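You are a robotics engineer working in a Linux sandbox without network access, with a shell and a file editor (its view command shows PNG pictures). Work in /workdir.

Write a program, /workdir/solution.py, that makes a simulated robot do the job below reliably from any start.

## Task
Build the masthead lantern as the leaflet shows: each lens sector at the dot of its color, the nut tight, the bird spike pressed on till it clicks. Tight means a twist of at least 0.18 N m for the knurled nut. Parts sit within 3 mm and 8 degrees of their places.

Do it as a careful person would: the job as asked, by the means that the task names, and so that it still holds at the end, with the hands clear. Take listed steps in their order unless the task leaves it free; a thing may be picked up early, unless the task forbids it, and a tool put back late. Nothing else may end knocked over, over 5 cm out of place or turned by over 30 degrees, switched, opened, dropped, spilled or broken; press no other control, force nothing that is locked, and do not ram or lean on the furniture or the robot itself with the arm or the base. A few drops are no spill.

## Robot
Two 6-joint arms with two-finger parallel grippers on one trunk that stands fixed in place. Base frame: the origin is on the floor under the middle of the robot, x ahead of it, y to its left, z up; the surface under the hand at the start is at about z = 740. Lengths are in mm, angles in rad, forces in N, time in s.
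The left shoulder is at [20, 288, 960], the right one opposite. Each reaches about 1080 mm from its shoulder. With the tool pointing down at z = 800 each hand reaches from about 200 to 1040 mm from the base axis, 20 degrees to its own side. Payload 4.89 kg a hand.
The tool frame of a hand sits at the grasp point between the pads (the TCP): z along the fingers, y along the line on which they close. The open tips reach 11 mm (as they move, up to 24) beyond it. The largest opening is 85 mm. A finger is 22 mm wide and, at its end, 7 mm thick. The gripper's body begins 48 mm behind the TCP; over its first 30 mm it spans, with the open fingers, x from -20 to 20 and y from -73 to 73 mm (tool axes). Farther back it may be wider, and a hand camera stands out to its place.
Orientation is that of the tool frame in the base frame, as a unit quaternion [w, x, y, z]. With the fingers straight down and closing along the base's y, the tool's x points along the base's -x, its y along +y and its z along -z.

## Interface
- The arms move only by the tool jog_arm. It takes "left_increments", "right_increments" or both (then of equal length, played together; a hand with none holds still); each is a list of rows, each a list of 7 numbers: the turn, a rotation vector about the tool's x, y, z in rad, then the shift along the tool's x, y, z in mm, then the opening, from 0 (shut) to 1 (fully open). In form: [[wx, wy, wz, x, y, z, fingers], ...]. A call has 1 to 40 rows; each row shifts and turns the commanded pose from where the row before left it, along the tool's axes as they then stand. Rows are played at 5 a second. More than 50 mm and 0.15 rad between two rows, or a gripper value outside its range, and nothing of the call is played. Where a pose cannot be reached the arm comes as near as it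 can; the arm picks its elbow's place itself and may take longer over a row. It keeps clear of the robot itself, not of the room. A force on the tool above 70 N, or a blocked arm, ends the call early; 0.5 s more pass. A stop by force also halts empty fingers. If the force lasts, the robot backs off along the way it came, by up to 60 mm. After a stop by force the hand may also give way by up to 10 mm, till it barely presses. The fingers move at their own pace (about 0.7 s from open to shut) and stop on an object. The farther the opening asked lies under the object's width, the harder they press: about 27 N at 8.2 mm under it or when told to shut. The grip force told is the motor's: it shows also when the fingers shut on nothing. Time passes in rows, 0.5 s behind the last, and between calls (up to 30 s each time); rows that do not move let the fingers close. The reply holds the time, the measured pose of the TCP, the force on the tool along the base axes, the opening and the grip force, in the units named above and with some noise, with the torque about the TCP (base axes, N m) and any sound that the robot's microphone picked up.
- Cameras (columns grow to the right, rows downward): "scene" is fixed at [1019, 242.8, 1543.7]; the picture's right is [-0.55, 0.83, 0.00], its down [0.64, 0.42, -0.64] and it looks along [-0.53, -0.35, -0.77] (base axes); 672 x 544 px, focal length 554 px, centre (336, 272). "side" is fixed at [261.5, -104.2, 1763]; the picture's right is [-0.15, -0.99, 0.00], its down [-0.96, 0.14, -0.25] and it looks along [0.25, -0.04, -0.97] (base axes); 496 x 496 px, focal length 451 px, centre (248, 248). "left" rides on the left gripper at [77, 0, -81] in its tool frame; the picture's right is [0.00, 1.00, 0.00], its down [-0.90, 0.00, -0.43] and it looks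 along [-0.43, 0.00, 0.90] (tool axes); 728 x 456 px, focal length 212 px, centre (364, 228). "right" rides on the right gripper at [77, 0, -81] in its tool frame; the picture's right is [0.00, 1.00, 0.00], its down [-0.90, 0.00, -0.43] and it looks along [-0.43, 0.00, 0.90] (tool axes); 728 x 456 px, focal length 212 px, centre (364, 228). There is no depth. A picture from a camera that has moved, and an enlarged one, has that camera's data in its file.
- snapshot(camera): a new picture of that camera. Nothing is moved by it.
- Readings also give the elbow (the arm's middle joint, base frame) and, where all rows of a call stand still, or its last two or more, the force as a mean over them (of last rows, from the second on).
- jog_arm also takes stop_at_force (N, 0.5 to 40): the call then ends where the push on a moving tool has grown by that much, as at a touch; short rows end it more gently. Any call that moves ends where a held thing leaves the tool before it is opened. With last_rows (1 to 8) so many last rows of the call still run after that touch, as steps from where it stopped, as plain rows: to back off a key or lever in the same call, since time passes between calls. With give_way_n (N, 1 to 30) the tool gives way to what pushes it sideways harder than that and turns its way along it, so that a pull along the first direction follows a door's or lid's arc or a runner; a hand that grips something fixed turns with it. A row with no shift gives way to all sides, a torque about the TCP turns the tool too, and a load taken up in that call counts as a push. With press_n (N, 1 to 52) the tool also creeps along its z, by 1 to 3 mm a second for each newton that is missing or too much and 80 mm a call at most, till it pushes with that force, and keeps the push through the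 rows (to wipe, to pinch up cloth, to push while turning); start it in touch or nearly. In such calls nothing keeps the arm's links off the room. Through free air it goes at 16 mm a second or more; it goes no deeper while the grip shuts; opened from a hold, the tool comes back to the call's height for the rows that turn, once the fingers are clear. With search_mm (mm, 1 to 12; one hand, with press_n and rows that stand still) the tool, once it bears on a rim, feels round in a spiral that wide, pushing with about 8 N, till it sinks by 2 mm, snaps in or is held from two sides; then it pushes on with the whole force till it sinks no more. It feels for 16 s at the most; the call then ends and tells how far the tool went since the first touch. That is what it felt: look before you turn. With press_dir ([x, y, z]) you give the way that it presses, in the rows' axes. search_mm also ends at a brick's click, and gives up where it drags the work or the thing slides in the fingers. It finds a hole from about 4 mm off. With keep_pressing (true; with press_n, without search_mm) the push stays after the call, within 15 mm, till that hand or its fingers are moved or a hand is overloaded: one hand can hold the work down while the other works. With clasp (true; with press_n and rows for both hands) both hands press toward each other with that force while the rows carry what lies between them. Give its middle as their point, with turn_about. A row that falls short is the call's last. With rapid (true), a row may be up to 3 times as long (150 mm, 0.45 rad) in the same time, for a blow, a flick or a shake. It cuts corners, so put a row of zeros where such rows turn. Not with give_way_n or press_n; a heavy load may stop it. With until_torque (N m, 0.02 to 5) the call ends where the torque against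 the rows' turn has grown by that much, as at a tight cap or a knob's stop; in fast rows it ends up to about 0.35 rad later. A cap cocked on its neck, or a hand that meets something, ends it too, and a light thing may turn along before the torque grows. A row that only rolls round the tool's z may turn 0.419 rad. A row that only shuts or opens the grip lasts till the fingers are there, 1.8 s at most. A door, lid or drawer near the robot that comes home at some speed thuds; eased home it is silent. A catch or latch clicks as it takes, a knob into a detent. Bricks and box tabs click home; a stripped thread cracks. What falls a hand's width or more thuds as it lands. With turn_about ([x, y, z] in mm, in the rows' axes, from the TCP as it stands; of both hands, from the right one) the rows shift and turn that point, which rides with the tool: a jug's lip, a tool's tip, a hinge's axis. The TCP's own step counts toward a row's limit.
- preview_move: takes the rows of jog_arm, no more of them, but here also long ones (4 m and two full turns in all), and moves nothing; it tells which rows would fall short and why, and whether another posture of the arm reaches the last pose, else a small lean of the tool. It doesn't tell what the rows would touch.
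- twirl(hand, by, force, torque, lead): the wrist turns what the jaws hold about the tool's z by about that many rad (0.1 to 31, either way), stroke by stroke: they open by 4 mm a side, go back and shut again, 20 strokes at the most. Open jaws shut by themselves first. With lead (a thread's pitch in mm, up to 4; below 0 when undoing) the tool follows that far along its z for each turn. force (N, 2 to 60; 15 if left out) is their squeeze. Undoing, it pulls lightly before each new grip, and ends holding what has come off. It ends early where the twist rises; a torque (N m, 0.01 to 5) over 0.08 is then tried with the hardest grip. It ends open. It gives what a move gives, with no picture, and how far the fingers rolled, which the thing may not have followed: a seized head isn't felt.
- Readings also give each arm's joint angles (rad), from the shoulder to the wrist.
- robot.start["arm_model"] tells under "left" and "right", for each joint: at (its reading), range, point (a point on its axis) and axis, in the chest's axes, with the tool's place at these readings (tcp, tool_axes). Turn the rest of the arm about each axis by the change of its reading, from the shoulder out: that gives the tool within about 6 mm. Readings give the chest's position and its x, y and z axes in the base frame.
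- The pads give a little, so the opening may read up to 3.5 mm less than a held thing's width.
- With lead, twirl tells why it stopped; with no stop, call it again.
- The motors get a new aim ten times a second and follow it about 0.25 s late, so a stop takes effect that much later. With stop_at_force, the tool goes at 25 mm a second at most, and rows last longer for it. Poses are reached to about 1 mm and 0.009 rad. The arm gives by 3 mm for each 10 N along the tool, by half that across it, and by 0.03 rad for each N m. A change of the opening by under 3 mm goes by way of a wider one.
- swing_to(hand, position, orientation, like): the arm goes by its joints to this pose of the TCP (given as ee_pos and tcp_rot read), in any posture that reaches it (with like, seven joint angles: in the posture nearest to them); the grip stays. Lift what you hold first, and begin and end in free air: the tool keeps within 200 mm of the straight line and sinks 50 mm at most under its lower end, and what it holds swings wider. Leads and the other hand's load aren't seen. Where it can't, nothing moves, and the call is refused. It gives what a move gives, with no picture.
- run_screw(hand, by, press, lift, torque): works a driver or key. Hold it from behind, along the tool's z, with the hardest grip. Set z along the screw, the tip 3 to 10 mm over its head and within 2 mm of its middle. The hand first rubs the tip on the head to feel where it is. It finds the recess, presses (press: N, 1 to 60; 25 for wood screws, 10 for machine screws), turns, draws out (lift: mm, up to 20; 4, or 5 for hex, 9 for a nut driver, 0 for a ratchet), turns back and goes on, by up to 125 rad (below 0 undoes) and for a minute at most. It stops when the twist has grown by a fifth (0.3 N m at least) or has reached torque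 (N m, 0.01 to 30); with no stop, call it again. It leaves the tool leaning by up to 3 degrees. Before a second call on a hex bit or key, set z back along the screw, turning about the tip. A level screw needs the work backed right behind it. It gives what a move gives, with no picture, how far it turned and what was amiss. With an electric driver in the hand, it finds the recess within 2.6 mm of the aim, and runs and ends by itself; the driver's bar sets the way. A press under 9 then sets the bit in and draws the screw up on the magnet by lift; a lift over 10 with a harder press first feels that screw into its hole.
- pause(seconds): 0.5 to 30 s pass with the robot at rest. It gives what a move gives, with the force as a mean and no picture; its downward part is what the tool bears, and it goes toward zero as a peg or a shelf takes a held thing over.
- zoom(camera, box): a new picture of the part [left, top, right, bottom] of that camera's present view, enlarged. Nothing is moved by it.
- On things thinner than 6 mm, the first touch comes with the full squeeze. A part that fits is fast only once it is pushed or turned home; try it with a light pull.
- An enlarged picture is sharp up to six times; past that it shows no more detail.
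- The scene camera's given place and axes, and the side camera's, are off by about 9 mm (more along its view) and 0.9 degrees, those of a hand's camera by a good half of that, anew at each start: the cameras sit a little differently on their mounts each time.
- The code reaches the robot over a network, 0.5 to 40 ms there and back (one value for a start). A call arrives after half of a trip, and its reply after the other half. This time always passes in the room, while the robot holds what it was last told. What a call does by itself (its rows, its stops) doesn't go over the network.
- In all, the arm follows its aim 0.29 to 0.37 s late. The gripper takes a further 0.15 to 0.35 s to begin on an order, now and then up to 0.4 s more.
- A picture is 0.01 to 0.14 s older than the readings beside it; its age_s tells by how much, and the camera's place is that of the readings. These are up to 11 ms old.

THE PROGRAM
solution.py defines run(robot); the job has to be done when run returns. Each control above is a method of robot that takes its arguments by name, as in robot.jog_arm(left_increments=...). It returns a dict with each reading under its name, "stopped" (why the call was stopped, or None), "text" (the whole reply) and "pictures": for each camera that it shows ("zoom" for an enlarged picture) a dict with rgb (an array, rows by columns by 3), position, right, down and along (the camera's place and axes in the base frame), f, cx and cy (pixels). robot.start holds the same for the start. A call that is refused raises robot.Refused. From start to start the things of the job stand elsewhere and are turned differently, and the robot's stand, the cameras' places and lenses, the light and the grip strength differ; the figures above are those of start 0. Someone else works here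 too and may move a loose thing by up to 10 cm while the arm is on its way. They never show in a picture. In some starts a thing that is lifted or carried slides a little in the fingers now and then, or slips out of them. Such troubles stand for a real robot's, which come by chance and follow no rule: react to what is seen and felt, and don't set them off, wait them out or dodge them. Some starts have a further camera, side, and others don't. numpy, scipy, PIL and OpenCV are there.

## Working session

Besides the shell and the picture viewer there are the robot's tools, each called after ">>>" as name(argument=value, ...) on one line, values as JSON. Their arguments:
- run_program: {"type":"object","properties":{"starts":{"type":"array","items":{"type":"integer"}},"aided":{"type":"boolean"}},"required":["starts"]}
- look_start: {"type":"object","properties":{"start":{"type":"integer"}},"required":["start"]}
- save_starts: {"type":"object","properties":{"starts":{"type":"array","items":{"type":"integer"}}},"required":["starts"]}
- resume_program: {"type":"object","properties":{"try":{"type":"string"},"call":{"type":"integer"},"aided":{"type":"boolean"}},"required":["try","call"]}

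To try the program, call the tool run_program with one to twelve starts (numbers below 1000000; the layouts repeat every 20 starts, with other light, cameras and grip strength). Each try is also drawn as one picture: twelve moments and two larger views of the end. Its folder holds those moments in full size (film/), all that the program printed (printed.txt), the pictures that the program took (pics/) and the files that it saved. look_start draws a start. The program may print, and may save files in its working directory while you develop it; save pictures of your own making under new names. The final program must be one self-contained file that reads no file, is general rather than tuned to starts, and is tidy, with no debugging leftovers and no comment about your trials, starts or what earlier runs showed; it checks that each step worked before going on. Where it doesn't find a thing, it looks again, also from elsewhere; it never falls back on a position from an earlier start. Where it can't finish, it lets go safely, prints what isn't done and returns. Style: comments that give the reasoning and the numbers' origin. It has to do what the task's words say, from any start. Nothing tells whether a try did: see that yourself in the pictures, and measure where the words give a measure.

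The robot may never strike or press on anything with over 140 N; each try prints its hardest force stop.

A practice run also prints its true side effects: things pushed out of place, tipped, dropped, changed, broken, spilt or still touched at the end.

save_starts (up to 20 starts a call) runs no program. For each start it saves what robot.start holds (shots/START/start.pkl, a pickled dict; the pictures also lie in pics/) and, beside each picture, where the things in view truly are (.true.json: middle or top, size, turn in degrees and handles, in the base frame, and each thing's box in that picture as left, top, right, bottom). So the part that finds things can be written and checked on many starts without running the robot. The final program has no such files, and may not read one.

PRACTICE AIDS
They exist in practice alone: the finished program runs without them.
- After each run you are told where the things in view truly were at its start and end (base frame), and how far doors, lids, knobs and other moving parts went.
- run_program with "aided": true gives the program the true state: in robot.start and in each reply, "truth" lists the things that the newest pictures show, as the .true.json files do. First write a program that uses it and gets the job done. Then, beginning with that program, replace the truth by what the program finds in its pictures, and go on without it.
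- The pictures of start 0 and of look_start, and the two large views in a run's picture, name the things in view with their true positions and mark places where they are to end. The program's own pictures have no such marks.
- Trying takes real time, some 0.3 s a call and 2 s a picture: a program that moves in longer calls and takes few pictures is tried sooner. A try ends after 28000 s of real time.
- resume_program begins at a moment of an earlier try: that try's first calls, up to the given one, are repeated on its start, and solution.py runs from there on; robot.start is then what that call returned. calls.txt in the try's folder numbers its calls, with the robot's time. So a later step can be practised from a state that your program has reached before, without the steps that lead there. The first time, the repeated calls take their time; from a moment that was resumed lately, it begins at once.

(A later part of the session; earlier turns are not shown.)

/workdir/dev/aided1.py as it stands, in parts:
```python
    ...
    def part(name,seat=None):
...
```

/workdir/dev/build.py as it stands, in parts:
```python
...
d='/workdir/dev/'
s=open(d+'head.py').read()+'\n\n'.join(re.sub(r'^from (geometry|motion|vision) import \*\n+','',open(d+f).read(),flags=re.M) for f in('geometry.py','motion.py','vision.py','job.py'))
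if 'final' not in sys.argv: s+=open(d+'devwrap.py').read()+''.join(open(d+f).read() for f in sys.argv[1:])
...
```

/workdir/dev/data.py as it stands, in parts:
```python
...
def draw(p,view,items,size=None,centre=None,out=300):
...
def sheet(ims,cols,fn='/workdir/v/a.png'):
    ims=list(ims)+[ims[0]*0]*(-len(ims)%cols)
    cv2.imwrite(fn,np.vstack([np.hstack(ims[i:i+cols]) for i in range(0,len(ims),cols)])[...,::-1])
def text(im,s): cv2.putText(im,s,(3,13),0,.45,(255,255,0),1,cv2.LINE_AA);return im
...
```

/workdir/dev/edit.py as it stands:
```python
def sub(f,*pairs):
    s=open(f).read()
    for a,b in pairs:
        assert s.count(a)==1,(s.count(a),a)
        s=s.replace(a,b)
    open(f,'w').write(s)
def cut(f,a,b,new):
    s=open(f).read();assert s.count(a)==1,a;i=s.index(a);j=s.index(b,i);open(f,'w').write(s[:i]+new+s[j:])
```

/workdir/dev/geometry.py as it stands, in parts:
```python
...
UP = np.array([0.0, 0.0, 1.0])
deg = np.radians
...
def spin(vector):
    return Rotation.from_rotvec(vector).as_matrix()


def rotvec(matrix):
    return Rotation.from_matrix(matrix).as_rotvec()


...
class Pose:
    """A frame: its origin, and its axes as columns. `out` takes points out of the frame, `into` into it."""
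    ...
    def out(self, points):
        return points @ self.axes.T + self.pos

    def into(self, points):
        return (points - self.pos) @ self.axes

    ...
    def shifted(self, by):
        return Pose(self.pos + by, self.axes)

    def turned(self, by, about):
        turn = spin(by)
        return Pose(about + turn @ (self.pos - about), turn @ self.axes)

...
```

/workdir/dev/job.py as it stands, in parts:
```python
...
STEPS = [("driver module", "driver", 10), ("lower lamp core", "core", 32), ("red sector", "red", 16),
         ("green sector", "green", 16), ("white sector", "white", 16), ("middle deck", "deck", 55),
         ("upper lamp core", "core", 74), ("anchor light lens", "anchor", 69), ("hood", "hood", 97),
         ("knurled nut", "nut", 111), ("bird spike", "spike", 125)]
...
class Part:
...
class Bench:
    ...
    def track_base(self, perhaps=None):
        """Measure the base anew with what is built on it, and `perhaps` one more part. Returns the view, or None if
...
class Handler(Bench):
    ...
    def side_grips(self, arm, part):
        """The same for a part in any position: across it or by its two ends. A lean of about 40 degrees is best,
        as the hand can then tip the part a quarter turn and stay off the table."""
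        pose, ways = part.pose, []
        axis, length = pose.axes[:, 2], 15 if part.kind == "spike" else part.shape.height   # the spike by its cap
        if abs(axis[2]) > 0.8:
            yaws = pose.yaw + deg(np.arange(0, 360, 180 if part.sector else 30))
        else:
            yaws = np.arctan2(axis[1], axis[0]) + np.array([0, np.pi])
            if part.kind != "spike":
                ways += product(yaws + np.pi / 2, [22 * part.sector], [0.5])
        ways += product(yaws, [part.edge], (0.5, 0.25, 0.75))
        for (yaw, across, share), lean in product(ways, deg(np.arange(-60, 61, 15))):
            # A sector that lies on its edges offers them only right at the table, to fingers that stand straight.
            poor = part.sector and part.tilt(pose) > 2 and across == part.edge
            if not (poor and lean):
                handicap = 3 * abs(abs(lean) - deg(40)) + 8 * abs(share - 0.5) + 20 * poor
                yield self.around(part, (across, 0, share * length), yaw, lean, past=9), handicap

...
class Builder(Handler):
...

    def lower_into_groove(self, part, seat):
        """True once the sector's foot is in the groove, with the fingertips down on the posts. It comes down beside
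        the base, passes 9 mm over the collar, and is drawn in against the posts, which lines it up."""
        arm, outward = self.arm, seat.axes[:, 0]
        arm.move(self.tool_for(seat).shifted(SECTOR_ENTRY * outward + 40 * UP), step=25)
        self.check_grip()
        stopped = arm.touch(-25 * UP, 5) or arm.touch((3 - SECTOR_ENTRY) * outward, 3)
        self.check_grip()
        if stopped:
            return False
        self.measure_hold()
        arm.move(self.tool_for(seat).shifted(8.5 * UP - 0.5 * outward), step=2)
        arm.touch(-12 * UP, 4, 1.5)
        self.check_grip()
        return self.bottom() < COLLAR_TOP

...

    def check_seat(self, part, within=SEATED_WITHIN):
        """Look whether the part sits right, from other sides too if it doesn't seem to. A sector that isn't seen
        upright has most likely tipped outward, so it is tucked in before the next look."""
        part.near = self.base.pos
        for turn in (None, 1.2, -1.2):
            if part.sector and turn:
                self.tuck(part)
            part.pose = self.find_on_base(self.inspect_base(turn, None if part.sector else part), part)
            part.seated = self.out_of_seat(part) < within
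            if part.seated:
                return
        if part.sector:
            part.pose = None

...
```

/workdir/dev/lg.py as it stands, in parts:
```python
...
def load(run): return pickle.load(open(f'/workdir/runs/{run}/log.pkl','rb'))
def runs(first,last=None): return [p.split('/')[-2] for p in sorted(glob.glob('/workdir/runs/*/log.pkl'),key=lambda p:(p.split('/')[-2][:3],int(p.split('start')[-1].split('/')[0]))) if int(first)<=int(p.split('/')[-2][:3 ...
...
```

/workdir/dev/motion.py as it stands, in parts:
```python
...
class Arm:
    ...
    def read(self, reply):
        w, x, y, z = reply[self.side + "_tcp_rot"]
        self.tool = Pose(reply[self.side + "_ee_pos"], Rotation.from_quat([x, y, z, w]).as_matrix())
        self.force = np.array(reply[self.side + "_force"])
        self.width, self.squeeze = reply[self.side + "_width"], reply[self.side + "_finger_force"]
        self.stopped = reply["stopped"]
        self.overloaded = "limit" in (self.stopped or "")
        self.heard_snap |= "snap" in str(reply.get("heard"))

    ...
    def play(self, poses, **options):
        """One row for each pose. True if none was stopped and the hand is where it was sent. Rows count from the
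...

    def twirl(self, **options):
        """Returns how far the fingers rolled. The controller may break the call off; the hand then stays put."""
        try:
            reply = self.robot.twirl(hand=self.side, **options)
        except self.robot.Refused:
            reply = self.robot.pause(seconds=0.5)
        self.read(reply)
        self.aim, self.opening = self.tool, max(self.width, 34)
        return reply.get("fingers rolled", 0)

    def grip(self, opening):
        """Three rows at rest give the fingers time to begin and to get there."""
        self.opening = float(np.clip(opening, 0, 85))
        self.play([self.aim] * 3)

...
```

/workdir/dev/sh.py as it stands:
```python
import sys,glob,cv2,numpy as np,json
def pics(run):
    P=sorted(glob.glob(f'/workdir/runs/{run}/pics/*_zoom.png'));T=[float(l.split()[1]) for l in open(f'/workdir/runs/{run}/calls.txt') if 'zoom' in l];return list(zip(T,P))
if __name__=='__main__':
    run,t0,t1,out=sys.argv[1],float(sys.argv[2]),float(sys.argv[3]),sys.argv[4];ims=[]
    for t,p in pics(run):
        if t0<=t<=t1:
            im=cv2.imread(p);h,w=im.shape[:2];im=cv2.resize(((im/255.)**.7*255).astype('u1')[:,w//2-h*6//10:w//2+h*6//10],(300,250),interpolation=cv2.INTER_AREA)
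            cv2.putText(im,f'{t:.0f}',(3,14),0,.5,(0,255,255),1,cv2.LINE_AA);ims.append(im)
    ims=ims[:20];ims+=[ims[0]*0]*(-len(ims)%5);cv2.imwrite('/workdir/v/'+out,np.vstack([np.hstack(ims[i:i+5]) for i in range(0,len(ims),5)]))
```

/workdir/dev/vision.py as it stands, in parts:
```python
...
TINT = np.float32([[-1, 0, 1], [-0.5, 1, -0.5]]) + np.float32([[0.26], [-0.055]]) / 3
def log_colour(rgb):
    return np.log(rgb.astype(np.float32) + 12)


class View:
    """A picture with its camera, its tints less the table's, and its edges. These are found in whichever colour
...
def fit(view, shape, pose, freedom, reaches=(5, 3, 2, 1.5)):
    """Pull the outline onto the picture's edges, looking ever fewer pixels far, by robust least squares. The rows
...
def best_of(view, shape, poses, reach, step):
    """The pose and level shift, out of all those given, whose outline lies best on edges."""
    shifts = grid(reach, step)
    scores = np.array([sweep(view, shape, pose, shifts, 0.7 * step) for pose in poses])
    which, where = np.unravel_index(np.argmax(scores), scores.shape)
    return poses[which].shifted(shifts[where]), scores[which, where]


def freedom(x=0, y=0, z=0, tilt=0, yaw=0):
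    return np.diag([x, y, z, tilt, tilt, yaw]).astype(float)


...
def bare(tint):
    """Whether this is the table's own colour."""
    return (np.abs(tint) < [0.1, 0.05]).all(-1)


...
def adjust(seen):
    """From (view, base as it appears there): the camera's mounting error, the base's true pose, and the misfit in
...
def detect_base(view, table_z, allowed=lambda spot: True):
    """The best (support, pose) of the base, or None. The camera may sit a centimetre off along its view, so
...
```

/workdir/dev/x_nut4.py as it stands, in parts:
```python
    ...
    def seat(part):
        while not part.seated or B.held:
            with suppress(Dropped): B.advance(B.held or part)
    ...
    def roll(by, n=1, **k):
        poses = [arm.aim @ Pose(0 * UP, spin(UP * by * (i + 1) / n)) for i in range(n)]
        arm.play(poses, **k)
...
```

View /workdir/v/a.png

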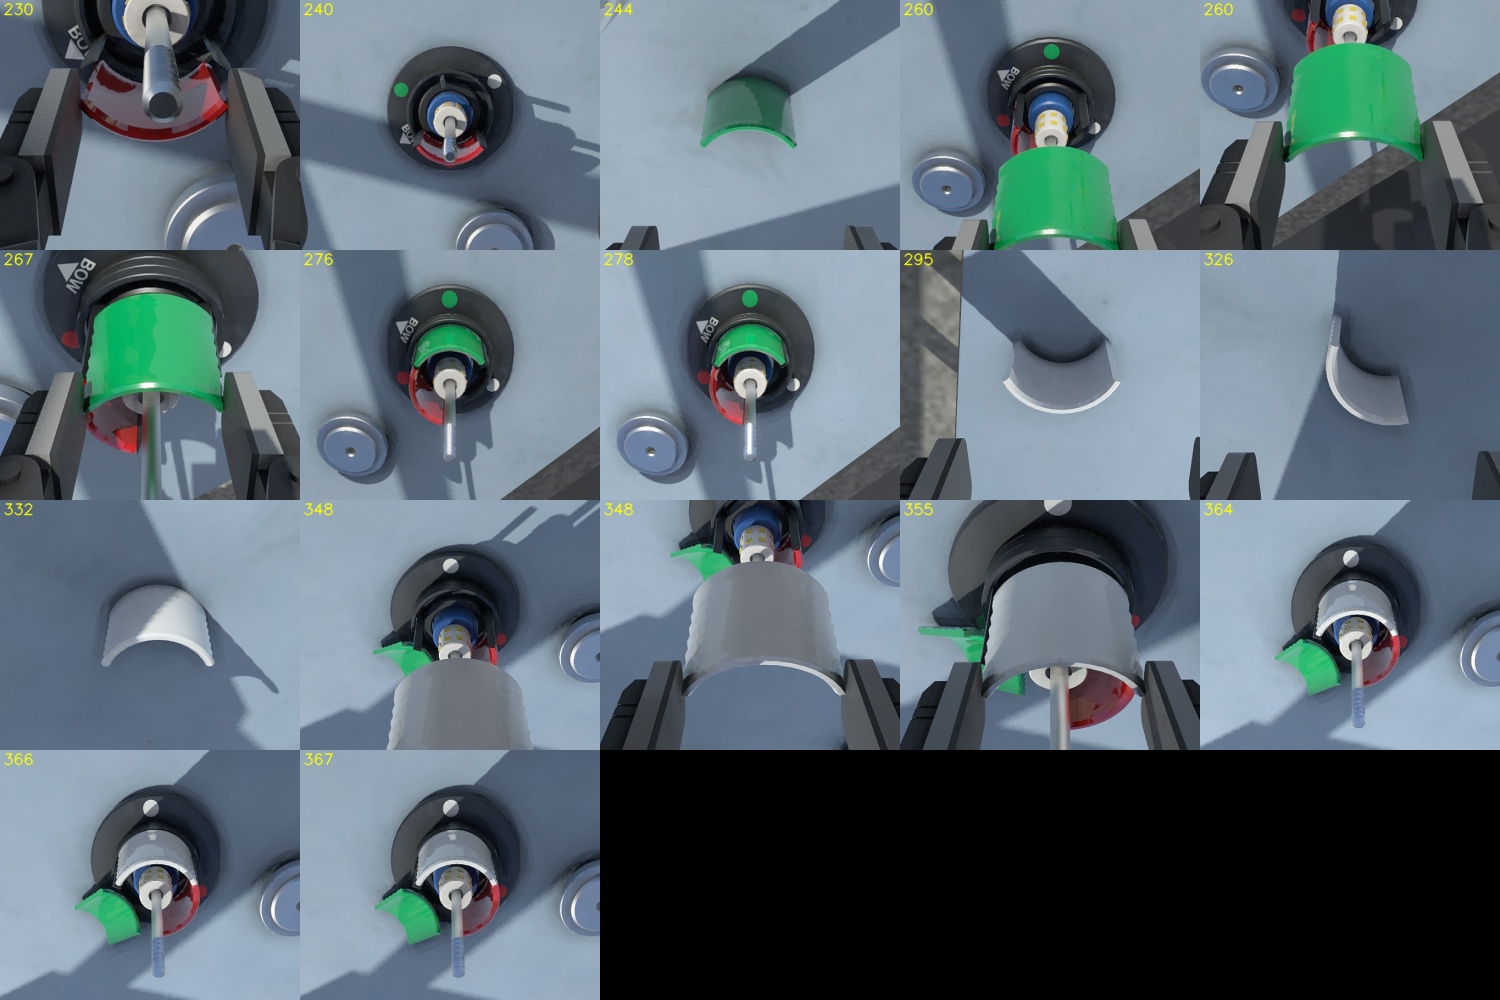

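```bash
cd /workdir/dev; python - <<'E'
import cv2,numpy as np,json
from sh import pics
def g(run,t): return min(pics(run),key=lambda x:abs(x[0]-t))[1]
from lg import *
L=load('036_start48');good=[f"/workdir/runs/036_start48/{e['pic']['file']}" for e in L if 'pic' in e and e['tag'].startswith('green') and ('check_seat' in e['tag'] or 'lower_into' in e['tag'])]
fs=[g('039_start2034',266.8),g('039_start2034',276.4),g('039_start2034',364),g('039_start2034',354.7)]+good[:2]
ims=[]
for f in fs:
    im=((cv2.imread(f)/255.)**.5*255).astype('u1');h,w=im.shape[:2];c=h*8//10
    im=im[:c,w//2-c//2:w//2+c//2] if f in (fs[0],fs[3],fs[4]) else im[h//8:h//8+h*6//10,w//2-h*35//100:w//2+h*25//100]
    ims.append(cv2.resize(im,(500,500),interpolation=cv2.INTER_CUBIC))
cv2.imwrite('/workdir/v/a.png',np.vstack([np.hstack(ims[i:i+3]) for i in (0,3)]))
for t in (230.3,266.8,354.7): print(json.load(open(g('039_start2034',t).replace('png','json')))['position'])
print([e['pic']['position'] for e in L if 'pic' in e and 'lower_into' in e['tag']])
E
python lg.py 036_start48 240 290 'lower|let_go' green | cut -c1-190
```

```text
[322.4, 102.7, 931.6]
[416.9, 42.7, 891.4]
[224.1, 102.9, 892.0]
[array([578.8, -49.1, 891.2]), array([391. ,  30.6, 891.1]), array([562.3, 146.6, 890.1])]
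240.8 red:let_go/back_of r [518.3,28.6,847.3] F[0.1,-0.2,0.1] w49.8 [291.0,-77.0,762.0] y139.0 t0
265.3 green:lower_i r [451.6,39.0,857.1] F[-0.8,-0.3,-0.7] w41.3 [452.0,39.0,818.0] y-173.0 t0
267.3 green:lower_i/touch r [451.4,38.9,832.4] F[-0.2,0.1,-0.4] w41.3 [452.0,39.0,793.0] y-173.0 t0
269.6 green:lower_i/touch r [485.8,42.6,832.3] F[0.6,1.2,-0.4] w41.3 [486.0,43.0,794.0] y-173.0 t0
269.6 green:lower_i/measure i051.jpg [486.0,43.0,794.0] y-173.0 t0
269.6 green:lower_i #measure_hold [-2.8 -0.17 64.62] [505.2 44.8 770.6] y-173.8 zz1.00
271.4 green:lower_i r [489.2,43.1,825.9] F[-1.1,-0.8,-0.1] w41.3 [489.0,43.0,787.0] y-172.0 t0
273.1 green:lower_i/touch r [489.6,43.6,821.5] F[-1.2,-1.2,-0.1] w41.3 row 6 : [489.0,44.0,782.0] y-172.0 t0
273.1 green: #lower_into_groove True 19.9
274.7 green:let_go/grip r [489.6,43.6,821.5] F[-0.9,0.4,0.4] w50.1 [489.0,43.0,778.0] y-173.0 t0
276.2 green:let_go/back_of r [490.7,43.1,846.0] F[-0.1,0.5,0.5] w50.1 [489.0,43.0,778.0] y-173.0 t0
```

View /workdir/v/a.png

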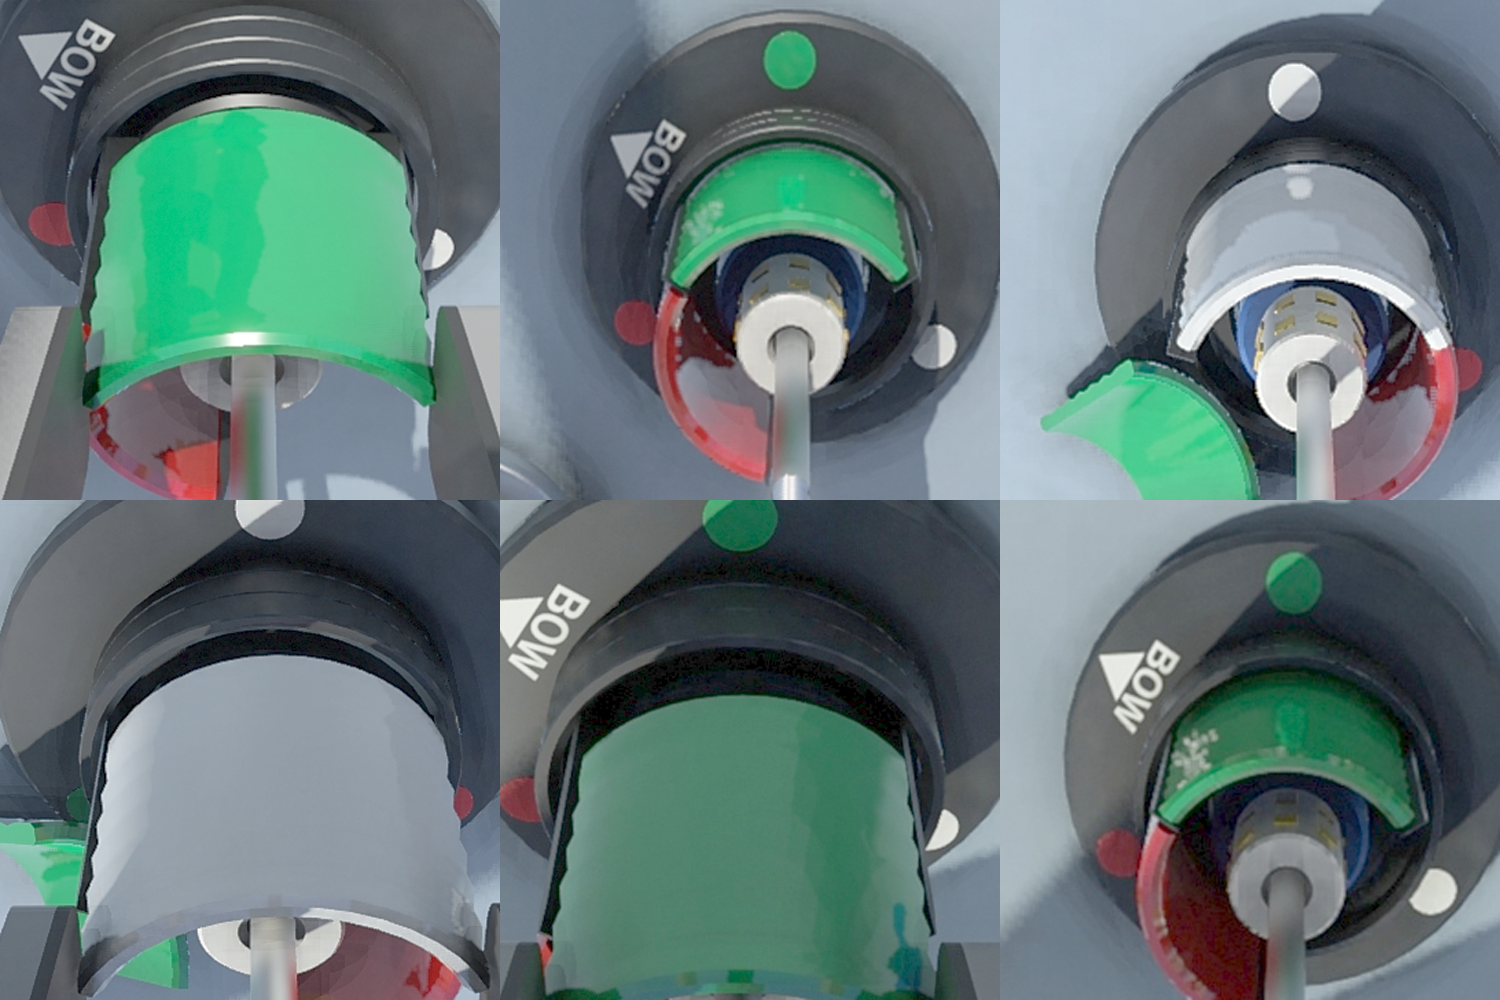

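```bash
cd /workdir/dev; cat > t_rad.py <<'E'
from lg import *
rows=[]
for r in runs(*sys.argv[1:3]):
    try: L=load(r)
    except Exception: continue
    for i,e in enumerate(L):
        if e['call']=='note' and e['msg'].startswith('#lower_into') and 'True' in e['msg']:
            k=e['tag'].split(':')[0]
            prev=[x for x in L[max(0,i-14):i] if x['call']=='jog_arm' and 'truth' in x and 'lower_into' in x['tag']];nxt=[x for x in L[i:i+8] if x['call']=='jog_arm' and 'truth' in x][:2]
            def st(x):
                s=[t for t in x['truth'] if k in t['name']];b=[t for t in x['truth'] if 'base' in t['name']]
                if not(s and b): return [np.nan]*5
                s,b=s[0],b[0];a=np.radians(b['yaw']+dict(red=-33.75,green=-146.25,white=90)[k]);u=np.array([np.cos(a),np.sin(a)])
                return [(np.subtract(s['centre'],b['centre'])[:2])@u,s['centre'][2],s['tilt'],np.array(b['centre'][:2])@u,(np.array(b['centre'][:2])-e['base'][0][:2])@u]
            if len(prev)<4 or len(nxt)<2: continue
            A=[st(x) for x in (prev[2],prev[-2],prev[-1],nxt[-1])]
            rows.append((r[1:3]+'_'+r[9:],k,float(e['msg'].split()[-1]),A[1][0]-A[3][0],A[2][1],A[2][2],A[3][1],A[3][3]-A[0][3],A[0][4],A[3][0]))
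print('run kind bottom | radial before-after | z at touch, tilt | z after | base moved | base true-est | radial after')
for x in sorted(rows,key=lambda x:-x[3])[:10]+sorted(rows,key=lambda x:x[7])[:10]+[x for x in rows if x[6]>779]: print(x[:2],np.round(x[2:],1))
a=np.array([x[2:] for x in rows]);print(len(a),np.nanmean(a,0).round(2),np.nanstd(a,0).round(2))
m=a[:,5]<-0.6;print('pushed',m.sum(),np.nanmean(a[m],0).round(2))
E
python t_rad.py 028 036
```

```text
run kind bottom | radial before-after | z at touch, tilt | z after | base moved | base true-est | radial after
('36_47', 'green') [ 1.92e+01  2.60e+00  7.81e+02  1.00e+00  7.78e+02  0.00e+00 -3.00e-01
  1.93e+01]
('28_14', 'green') [ 1.92e+01  2.10e+00  7.81e+02  0.00e+00  7.78e+02  0.00e+00 -2.00e-01
  1.91e+01]
('35_46', 'red') [ 1.96e+01  2.00e+00  7.82e+02  0.00e+00  7.78e+02  0.00e+00 -2.00e-01
  1.90e+01]
('36_49', 'white') [ 1.76e+01  1.90e+00  7.81e+02  1.00e+00  7.78e+02  0.00e+00 -5.00e-01
  1.77e+01]
('36_52', 'green') [ 1.66e+01  1.50e+00  7.81e+02  1.00e+00  7.78e+02  0.00e+00 -5.00e-01
  1.98e+01]
('36_51', 'red') [1.96e+01 1.40e+00 7.82e+02 0.00e+00 7.78e+02 0.00e+00 7.00e-01 1.91e+01]
('35_43', 'green') [ 1.93e+01  1.40e+00  7.81e+02  0.00e+00  7.78e+02  0.00e+00 -1.00e-01
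  1.89e+01]
('28_35', 'green') [2.02e+01 1.20e+00 7.82e+02 0.00e+00 7.78e+02 0.00e+00 4.00e-01 1.96e+01]
('36_52', 'white') [1.92e+01 1.00e+00 7.82e+02 0.00e+00 7.78e+02 0.00e+00 3.00e-01 1.72e+01]
('35_44', 'green') [2.06e+01 1.00e+00 7.83e+02 1.00e+00 7.78e+02 0.00e+00 4.00e-01 1.92e+01]
('35_43', 'red') [ 2.01e+01  0.00e+00  7.83e+02  1.00e+00  7.78e+02 -8.70e+00 -3.00e-01
  1.94e+01]
('30_30', 'red') [ 1.96e+01 -7.00e-01  7.82e+02  2.00e+00  7.78e+02 -3.50e+00  3.00e-01
  1.98e+01]
('36_47', 'red') [ 1.95e+01 -2.00e+00  7.81e+02  0.00e+00  7.78e+02 -1.00e+00  7.00e-01
  2.10e+01]
('36_48', 'green') [ 1.99e+01 -1.00e+00  7.82e+02  0.00e+00  7.78e+02 -1.00e+00  1.00e-01
  2.01e+01]
('30_17', 'red') [ 1.95e+01 -7.00e+00  7.82e+02  2.00e+00  7.78e+02 -1.00e+00  3.00e-01
  2.69e+01]
('30_19', 'white') [ 1.92e+01 -6.00e-01  7.82e+02  0.00e+00  7.78e+02 -8.00e-01  7.00e-01
  1.80e+01]
('30_33', 'green') [ 1.96e+01 -8.00e-01  7.82e+02  1.00e+00  7.78e+02 -8.00e-01  3.00e-01
  2.00e+01]
('30_17', 'white') [ 1.94e+01 -6.00e-01  7.82e+02  0.00e+00  7.78e+02 -1.00e-01 -1.00e-01
  1.80e+01]
('28_14', 'red') [ 2.16e+01  0.00e+00  7.83e+02  1.00e+00  7.78e+02  0.00e+00 -1.00e-01
  1.97e+01]
('28_14', 'green') [ 1.92e+01  2.10e+00  7.81e+02  0.00e+00  7.78e+02  0.00e+00 -2.00e-01
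  1.91e+01]
76 [ 1.9550e+01  4.0000e-02  7.8182e+02  2.9300e+00  7.7800e+02 -1.1000e-01
 -5.0000e-02  1.9220e+01] [ 0.77  1.15  0.64 20.46  0.    1.3   0.41  1.3 ]
pushed 7 [ 1.963e+01 -1.730e+00  7.820e+02  8.600e-01  7.780e+02 -2.390e+00
  2.900e-01  2.076e+01]
```

```bash
cd /workdir/dev; cat > off.py <<'E'
from d2 import *
import json
from sh import pics
def P(f): 
    j=json.load(open(f.replace('.png','.json')));return dict(j,fingers=[],rgb=cv2.imread(f)[...,::-1])
def tint_of(ps):
    t=np.vstack([log_colour(p["rgb"][::6, ::6]).reshape(-1, 3) @ TINT.T for p in ps]);m=np.median(t,axis=0);return np.median(t[bare(t-m)],axis=0)
def V(p,mount,tint):
    v=View(p,mount,tint);v.p=p;return v
E
cat > t_34.py <<'E'
from off import *
A=pics('039_start2034');ps=[P(f) for t,f in A[:45]]
tints=[tint_of(ps[:6]),tint_of(ps[6:12])];print(tints)
for (t,f),p in list(zip(A,ps))[12:45]:
    r=[detect_base(V(p,np.zeros(6),tt),740) for tt in tints[:1]][0]
    print(t,np.round(p['position']),np.round(p['along'],2),r and (round(r[0],2),r[1].pos.round(1),round(np.degrees(r[1].yaw),1)))
E
python t_34.py
```

```text
[array([ 1.58, -0.26], dtype=float32), array([ 1.6 , -0.26], dtype=float32)]
51.6 [ 348.  146. 1221.] [ 0.39 -0.18 -0.9 ] (np.float64(0.85), array([419.8, 113.6, 734.8]), np.float64(9.5))
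54.8 [ 308.   55. 1011.] [ 0.39 -0.18 -0.9 ] (np.float64(0.77), array([419.7, 114.5, 737. ]), np.float64(8.5))
59.0 [ 434.  155. 1020.] [-0.    0.01 -1.  ] (np.float64(0.75), array([328.7, 131. , 742. ]), np.float64(10.7))
62.5 [ 360.  114. 1111.] [ 0.43  0.   -0.9 ] (np.float64(0.88), array([331.6, 134. , 741.9]), np.float64(10.9))
65.9 [257. -13. 968.] [ 0.32  0.64 -0.7 ] (np.float64(0.9), array([327.9, 131.3, 739.8]), np.float64(11.5))
69.1 [340. 153. 902.] [ 0.19  0.39 -0.9 ] (np.float64(0.88), array([330. , 131.4, 740.3]), np.float64(10.8))
73.5 [263. 171. 991.] [ 0.38 -0.2  -0.9 ] (np.float64(0.77), array([335.6, 133.5, 737.5]), np.float64(11.9))
77.9 [323. 112. 904.] [-0.19 -0.38 -0.9 ] (np.float64(0.89), array([335.4, 128.6, 740.1]), np.float64(11.0))
81.1 [405. 282. 970.] [-0.32 -0.64 -0.7 ] (np.float64(0.92), array([337.2, 128.9, 740.1]), np.float64(10.9))
84.1 [ 309.   93. 1019.] [-0.   -0.01 -1.  ] (np.float64(0.96), array([336.6, 128.1, 740.8]), np.float64(10.8))
87.6 [ 369.  203. 1222.] [-0.2  -0.38 -0.9 ] (np.float64(0.96), array([337.7, 128.1, 741.9]), np.float64(10.9))
91.8 [ 306.  256. 1012.] [ 0.38 -0.19 -0.9 ] (np.float64(0.83), array([335.1, 134.5, 739.9]), np.float64(11.2))
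103.7 [ 281.   73. 1221.] [ 0.27  0.33 -0.9 ] (np.float64(0.97), array([328.8, 127.2, 734.4]), np.float64(10.4))
106.9 [ 363.    1. 1010.] [ 0.27  0.34 -0.9 ] (np.float64(0.83), array([329.2, 126.1, 733.2]), np.float64(10.3))
111.2 [459.  25. 969.] [-0.55  0.46 -0.7 ] (np.float64(0.88), array([334.1, 128. , 731.6]), np.float64(10.7))
114.3 [314. 143. 901.] [-0.34  0.27 -0.9 ] (np.float64(0.84), array([335.9, 126.8, 732.1]), np.float64(10.4))
118.7 [284.  69. 991.] [ 0.27  0.33 -0.9 ] (np.float64(0.98), array([328.7, 126.6, 732.7]), np.float64(10.5))
123.1 [347. 116. 901.] [ 0.33 -0.26 -0.91] (np.float64(0.82), array([329.2, 133.6, 732.1]), np.float64(10.2))
125.5 [ 368.  105. 1020.] [ 0.01 -0.   -1.  ] (np.float64(0.93), array([327.2, 135.4, 735.8]), np.float64(10.4))
129.0 [ 270.  181. 1222.] [ 0.33 -0.27 -0.9 ] (np.float64(0.91), array([329.1, 133.3, 734. ]), np.float64(10.4))
133.2 [ 206.  131. 1009.] [ 0.27  0.33 -0.9 ] (np.float64(0.87), array([328.6, 127.1, 732.6]), np.float64(10.2))
145.1 [393. 132. 917.] [ 0.19  0.39 -0.9 ] None
159.1 [ 281.   69. 1001.] [ 0.28  0.34 -0.9 ] (np.float64(0.96), array([328.3, 126.6, 732.8]), np.float64(10.6))
159.1 [ 281.   69. 1001.] [ 0.28  0.34 -0.9 ] None
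175.0 [ 281.   68. 1025.] [ 0.27  0.33 -0.9 ] (np.float64(0.96), array([328.6, 126.6, 732.9]), np.float64(10.5))
179.0 [429. 193. 914.] [ 0.29  0.32 -0.9 ] None
193.3 [ 280.   69. 1001.] [ 0.27  0.34 -0.9 ] (np.float64(0.94), array([328.7, 126.7, 732.7]), np.float64(10.6))
193.4 [ 280.   69. 1001.] [ 0.27  0.34 -0.9 ] None
204.3 [ 282.   69. 1024.] [ 0.27  0.34 -0.9 ] (np.float64(0.94), array([328.9, 126.8, 732.9]), np.float64(10.5))
207.5 [261. -22. 959.] [ 0.11  0.14 -0.98] None
223.7 [ 332.  134. 1047.] [ 0.07  0.16 -0.98] (np.float64(0.95), array([329.2, 124.9, 735. ]), np.float64(10.4))
223.8 [ 332.  133. 1047.] [ 0.07  0.17 -0.98] None
230.3 [322. 103. 932.] [ 0.07  0.17 -0.98] None
```

```bash
cd /workdir/dev; cat > t_34.py <<'E'
from off import *
import types
A=pics('039_start2034');G=lambda t:P(min(A,key=lambda x:abs(x[0]-t))[1])
tint=np.float32([1.59,-.26]);M={}
for side,(a,b) in dict(right=(65,92),left=(103,134)).items():
    seen=[]
    for t,f in A:
        if a<t<b:
            v=V(P(f),np.zeros(6),tint);seen.append((v,detect_base(v,740)[1]))
    m,base,mis=adjust(seen);M[side]=m;print(side,len(seen),m[:3],np.degrees(m[3:]),base.pos,np.degrees(base.yaw),mis)
B=Builder.__new__(Builder);B.parts=[Part(*s) for s in STEPS];B.table_z=base.pos[2]
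B.parts[0].seated=B.parts[1].seated=True
ims=[]
for t in (223.7,240.1,260.1,276.4,348.1,364):
  for side in M:
    v=V(P([f for tt,f in A if abs(tt-t)<.01][0]),M[side],tint);B.view=lambda *a:v;B.base=base;ok=B.track_base()
    print(t,side,bool(ok),B.base.pos,np.degrees(B.base.yaw).round(1))
for t,k in ((260.3,3),(266.8,3),(348.2,4),(354.7,4)):
  for side in M:
    f=[f for tt,f in A if abs(tt-t)<.01][-1];v=V(P(f),M[side],tint);part=B.parts[k];seat=base@part.place
    g=seat.shifted(9*UP+2*seat.axes[:,0]) if t in(266.8,354.7) else seat.shifted(38*seat.axes[:,0]+132*UP)
    g,_=best_of(v,part.shape,[g],5,.7);p,s=fit(v,part.shape,g,freedom(1,1,1.5,.02,.1),(8,5,3,2))
    print(t,side,round(s,2),seat.into(p.pos),np.degrees(rotvec(seat.axes.T@p.axes)))
    if side==('right' if t<300 else 'left'): ims.append(draw(v,[(part.shape,p)],40,p.out(part.shape.middle),380))
sheet(ims,4)
E
python t_34.py
```

```text
right 8 [-2.52  0.32 -0.35] [-0.01 -0.47  0.38] [332.59 129.9  739.87] 10.386188598883894 0.18729891206347576
left 9 [-0.55  8.39 -5.49] [ 0.12 -0.05  0.1 ] [332.5  130.09 740.43] 10.253981025742974 0.24823479641072807
223.7 right True [332.99 123.91 740.43] 10.0
223.7 left True [332.52 130.52 740.43] 10.3
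240.1 right True [333.49 123.13 740.43] 9.1
240.1 left True [332.68 130.54 740.43] 10.2
260.1 right True [340.01 126.58 740.43] 9.9
260.1 left True [332.73 130.08 740.43] 10.3
276.4 right True [337.88 129.6  740.43] 9.9
276.4 left True [332.72 130.33 740.43] 10.3
348.1 right True [333.43 130.5  740.43] 11.5
348.1 left False [332.5  130.09 740.43] 10.3
364 right True [335.47 130.25 740.43] 13.7
364 left True [339.38 134.14 740.43] 13.8
260.3 right 0.14 [ 33.02   2.02 132.27] [ 0.27 -0.26  0.19]
260.3 left 0.8 [ 35.89  -0.53 130.44] [-0.12 -0.44  1.23]
266.8 right 0.74 [6.51 3.   7.86] [ 0.18  0.18 -0.98]
266.8 left 0.5 [-0.54 -0.75 10.06] [ 0.47 -0.74 -2.32]
348.2 right 0.75 [ 37.14   0.5  130.85] [ 0.35 -0.67 -0.67]
348.2 left 0.19 [ 33.72  -3.02 131.11] [0.03 0.07 2.22]
354.7 right 0.36 [ 2.23  1.26 10.46] [-0.39  0.52  0.91]
354.7 left 0.26 [ 3.93 -1.01  9.66] [ 0.03 -0.71  1.31]
```

```bash
cd /workdir/dev; python - <<'E'
s=open('t_34.py').read()
i=s.index('for t in (223.7')
s=s[:i]+'''
for t,k,side,r,z in ((223.8,2,'left',38,132),(230.3,2,'left',3,15),(260.3,3,'left',38,132),(266.8,3,'left',3,15),(276.4,3,'left',0,0),(276.4,3,'left',2,6),(348.2,4,'right',38,132),(354.7,4,'right',3,15),(364,4,'right',0,0),(364,4,'right',4,6)):
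    f=[f for tt,f in A if abs(tt-t)<.01][-1];v=V(P(f),M[side],tint);part=B.parts[k];seat=(base if t<360 else Pose([335.5,130.25,740.2],spin(UP*deg(13.7))))@part.place
    g=seat.shifted(z*UP+r*seat.axes[:,0])
    g,_=best_of(v,part.shape,[g.turned(UP*deg(a),g.out(part.shape.middle)) for a in range(-12,13,3)],4,.7);p,s=fit(v,part.shape,g,freedom(1,1,.5,.02,.1),(8,5,3,2))
    print(t,side,round(s,2),seat.into(p.pos),np.degrees(rotvec(seat.axes.T@p.axes)),'cam',seat.into(v.nominal.pos))
    ims.append(text(draw(v,[(part.shape,p)],36,p.out(part.shape.middle),300),f'{t} {r} {z}'))
sheet(ims,5)
'''
open('t_34.py','w').write(s)
E
python t_34.py
```

```text
right 8 [-2.52  0.32 -0.35] [-0.01 -0.47  0.38] [332.59 129.9  739.87] 10.386188598883894 0.18729891206347576
left 9 [-0.55  8.39 -5.49] [ 0.12 -0.05  0.1 ] [332.5  130.09 740.43] 10.253981025742974 0.24823479641072807
223.8 left 0.77 [ 37.62   2.64 130.89] [ 0.26  0.31 -0.55] cam [  2.8    1.87 290.97]
230.3 left 0.77 [ 5.48 -0.69 15.15] [0.17 0.66 0.14] cam [-29.14  -1.66 175.17]
260.3 left 0.7 [ 36.34  -0.45 131.17] [-0.04 -0.18  1.1 ] cam [154.65   0.65 250.37]
266.8 left 0.82 [ 2.93 -0.22 14.78] [-0.01 -0.87  0.6 ] cam [121.49   0.   134.97]
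276.4 left 0.86 [-0.23  0.35 -0.05] [-0.22  0.04  0.89] cam [ 97.06  -2.12 246.07]
276.4 left 0.8 [1.34 0.39 6.11] [-0.17  0.46  2.72] cam [ 97.06  -2.12 246.07]
348.2 right 0.72 [ 37.44   0.47 131.44] [ 0.29 -0.39  0.09] cam [148.17   0.01 251.37]
354.7 right 0.66 [ 1.86  0.7  15.23] [ 0.4  -0.7   7.38] cam [111.51   7.46 135.57]
364 right 0.59 [ 2.08  0.5  -0.19] [ 0.54 -1.11 -5.13] cam [ 95.25  -7.42 248.8 ]
364 right 0.64 [3.51 0.63 5.62] [-0.18 -0.92 -9.75] cam [ 95.25  -7.42 248.8 ]
```

View /workdir/v/a.png

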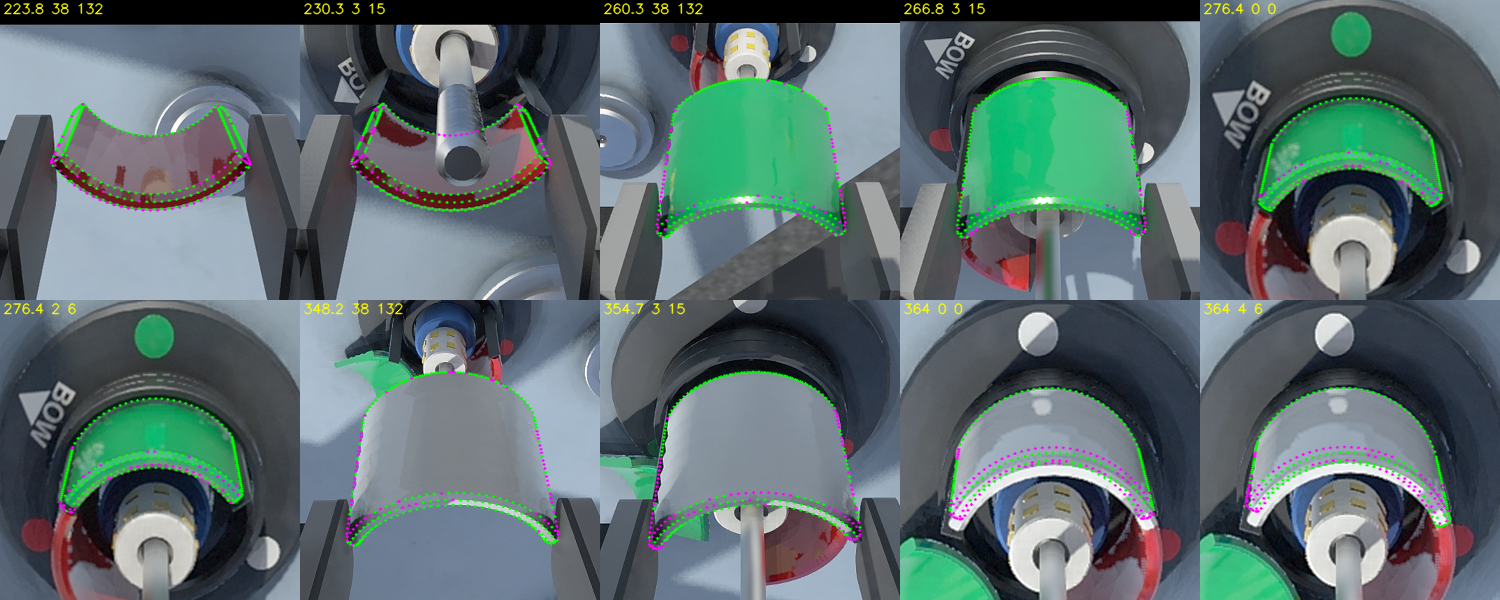

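```bash
cd /workdir/dev; mkdir -p v1; cp job.py vision.py motion.py geometry.py head.py v1/; cat edit.py; cat geometry.py | sed -n 1,200p; python - <<'E'
from edit import *
sub('motion.py',
('''self.force = np.array(reply[self.side + "_force"])
''','''self.force, self.twist = np.array(reply[self.side + "_force"]), reply[self.side + "_torque"][2]
'''))
cut('motion.py','    def twirl(self','    def grip(self','''    def roll(self, by):
        """Turn the hand about its own axis; such rows may turn 0.419 rad each."""
        turns = [*np.linspace(0, by, 2 + int(abs(by) / 0.41))[1:]] + [by] * int(abs(by) > 0.2)
        self.play([self.aim @ Pose(0 * UP, spin(UP * turn)) for turn in turns])

''')
E
grep -n "def roll" -A6 motion.py; cat fake.py | head -70
```

```text
def sub(f,*pairs):
    s=open(f).read()
    for a,b in pairs:
        assert s.count(a)==1,(s.count(a),a)
        s=s.replace(a,b)
    open(f,'w').write(s)
def cut(f,a,b,new):
    s=open(f).read();assert s.count(a)==1,a;i=s.index(a);j=s.index(b,i);open(f,'w').write(s[:i]+new+s[j:])
from contextlib import suppress
from dataclasses import dataclass
from functools import cache
from itertools import islice, product

import cv2
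import numpy as np
from scipy.optimize import least_squares
from scipy.spatial import cKDTree
from scipy.spatial.transform import Rotation


class Trouble(Exception):
    """A step cannot be done, and trying again would not help."""


class Blocked(Trouble):
    """An arm did not get where it was sent."""


class Dropped(Exception):
    """The part is no longer between the fingers."""


# ---------------------------------------------------------------------------------------------------------------------
# Geometry
# ---------------------------------------------------------------------------------------------------------------------

UP = np.array([0.0, 0.0, 1.0])
deg = np.radians
norm = np.linalg.norm


def spin(vector):
    return Rotation.from_rotvec(vector).as_matrix()


def rotvec(matrix):
    return Rotation.from_matrix(matrix).as_rotvec()


def heading(angle):
    return np.array([np.cos(angle), np.sin(angle), 0.0])


def wrap(angle):
    return (angle + np.pi) % (2 * np.pi) - np.pi


def apart(a, b):
    """Distance seen from above."""
    return norm(a[..., :2] - b[..., :2], axis=-1)


def grid(reach, step):
    """A level square of points around the origin."""
    ticks = np.arange(-int(reach / step), int(reach / step) + 1) * step
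    return np.array(list(product(ticks, ticks, [0.0])))


class Pose:
    """A frame: its origin, and its axes as columns. `out` takes points out of the frame, `into` into it."""

    def __init__(self, pos, axes=np.eye(3)):
        self.pos, self.axes = np.array(pos, float), axes

    def __matmul__(self, other):
        return Pose(self.out(other.pos), self.axes @ other.axes)

    def out(self, points):
        return points @ self.axes.T + self.pos

    def into(self, points):
        return (points - self.pos) @ self.axes

    def inverse(self):
        return Pose(-self.pos @ self.axes, self.axes.T)

    def shifted(self, by):
        return Pose(self.pos + by, self.axes)

    def turned(self, by, about):
        turn = spin(by)
        return Pose(about + turn @ (self.pos - about), turn @ self.axes)

    def angle_to(self, other):
        return norm(rotvec(self.axes.T @ other.axes))

    def gap_to(self, other):
        """One figure for shift and turn: the turn counts as much as it moves a point 60 mm out."""
        return norm(self.pos - other.pos) + 60 * self.angle_to(other)

    @property
    def yaw(self):
        return np.arctan2(self.axes[1, 0], self.axes[0, 0])
198:    def roll(self, by):
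199-        """Turn the hand about its own axis; such rows may turn 0.419 rad each."""
200-        turns = [*np.linspace(0, by, 2 + int(abs(by) / 0.41))[1:]] + [by] * int(abs(by) > 0.2)
201-        self.play([self.aim @ Pose(0 * UP, spin(UP * turn)) for turn in turns])
202-
203-    def grip(self, opening):
204-        """Three rows at rest give the fingers time to begin and to get there."""
import sys,pickle,json,glob,time,traceback
sys.path.insert(0,'/workdir/dev')
import job
from job import *
np.set_printoptions(precision=1,suppress=True,linewidth=170)
def kindof(name):
    for k in SHAPES:
        if k in name.split(): return k
class Fake:
    class Refused(Exception): pass
    def __init__(s,n):
        s.start=pickle.load(open(f'/workdir/shots/{n}/start.pkl','rb'));s.state=dict(s.start);s.rows=0;s.b=None;s.worst=99
    def jog_arm(s,**k):
        side='left' if 'left_increments' in k else 'right';rows=k[side+'_increments'];assert len(rows)<=40
        w,x,y,z=s.state[side+'_tcp_rot'];P=Pose(s.state[side+'_ee_pos'],Rotation.from_quat([x,y,z,w]).as_matrix());arm=s.b.arms[side=='right']
        for r in rows:
            assert (norm(r[:3])<=.15 or norm(r[:2])+norm(r[3:6])==0 and abs(r[2])<=.419) and norm(r[3:6])<=50,r
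            P=P@Pose(r[3:6],spin(r[:3]));s.rows+=1
            _,st,roll=arm.posture(P)
            if st>812 or abs(roll)>3 or norm(arm.out_to_wrist(P))<275 and s.rows>60: s.bad.add((side,int(st/10)*10,round(roll),int(norm(arm.out_to_wrist(P))/10)*10))
        x,y,z,w=Rotation.from_matrix(P.axes).as_quat();op=rows[-1][6]*85;sq=op==0 or bool(s.b.held) or s.part.sector and abs(op+4.5-s.part.width(arm.tool.inverse()@s.part.pose))<.01
        s.state.update({side+'_tcp_rot':[w,x,y,z],side+'_ee_pos':P.pos+[0,0,4*('press_n' in k)],side+'_width':s.part.width((arm.tool.inverse()@s.part.pose) if not s.b.held else s.b.hold)-1 if sq else op,side+'_finger_force':20*sq,'stopped':None,side+'_force':[0,0,20]});return s.state
    def twirl(s,**k): return dict(s.state,stopped='torque asked')
    def preview_move(s,**k):
        rows=list(k.values())[0]
        if len(rows)>40 or sum(norm(r[3:6]) for r in rows)>4000 or sum(norm(r[:3]) for r in rows)>12.5: s.bad.add('preview')
        return dict(text='every row')
def setup(n):
    R=Fake(n);R.bad=set();B=Builder(R);R.b=B;T=[]
    for f in glob.glob(f'/workdir/shots/{n}/**/*.true.json',recursive=True):
        j=json.load(open(f));j=j if isinstance(j,list) else list(j.values())[-1]
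        T+=[t for t in j if all(t['centre']!=u['centre'] for u in T)]
    for t in T:
        k=kindof(t['name']);c=np.array(t['centre'])
        if t['name']=='leaflet':
            nn=heading(deg(t['yaw']+90));e=np.cross(UP,nn)
            B.leaflet=np.array([(*(c+nn*(d-96)+e*s)[:2],12,740+min(20+1.7*d,250)) for s in range(-210,211,20) for d in range(10,200,20)]);continue
        ax=spin(UP*deg(t['yaw']-90*(k=='base'))*(k in DOTS or k=='base'));p=c-ax@SHAPES[k].middle;p[2]=740
        if k=='base': B.base=Pose(p,ax)
        else: next(q for q in B.parts if q.kind==k and q.pose is None).pose=Pose(p,ax)
    sp=np.array([(x,y,740.) for x in range(380,800,30) for y in range(-400,400,30)]);B.free_spots=sp[apart(sp[:,None],B.leaflet).min(1)>75] if len(B.leaflet) else sp
    B.view=lambda *a:None;B.track_base=lambda *a:True;B.measure_hold=lambda:None
    def cs(part,slack=0): B.inspect_base();part.sector and B.tuck(part);part.seated=True;part.pose=B.base@part.place
    B.check_seat=cs
    def recog(part,middle,fallen=True):
        return part.pose
    lg=B.let_go
    def let_go(op):
        part=B.held
        if part:
            P=B.arm.tool@B.hold
            if part.tilt(P)<.5: P=Pose([*P.pos[:2],740],spin(UP*P.yaw)) if P.axes[2,2]>0 else Pose([*(P.out(UP*part.shape.height))[:2],740],spin(UP*P.yaw))
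            part.pose=P
        lg(op)
    B.let_go=let_go
    B.recognise=recog;job.print=lambda *a:None
    plan=B.plan;R.out=[]
    def p2(part):
        o=plan(part);R.out.append(B.arm.side[0]+('' if o[3]==MOUNT else '*')+(f'({part.kind})' if B.room(B.arm,o[0],o[1],B.obstacles(part))<6 else ''));return o
    B.plan=p2
    return R,B
def one(n):
    R,B=setup(n);t0=time.time()
    try:
        for part in B.parts:
            R.part=part
            if part.pose is None: R.out.append('?');continue
            while not part.seated: B.advance(part)
            if part.kind=='nut': B.tighten(part)
            if part.kind=='spike': B.press_home(part);B.withdraw()
```

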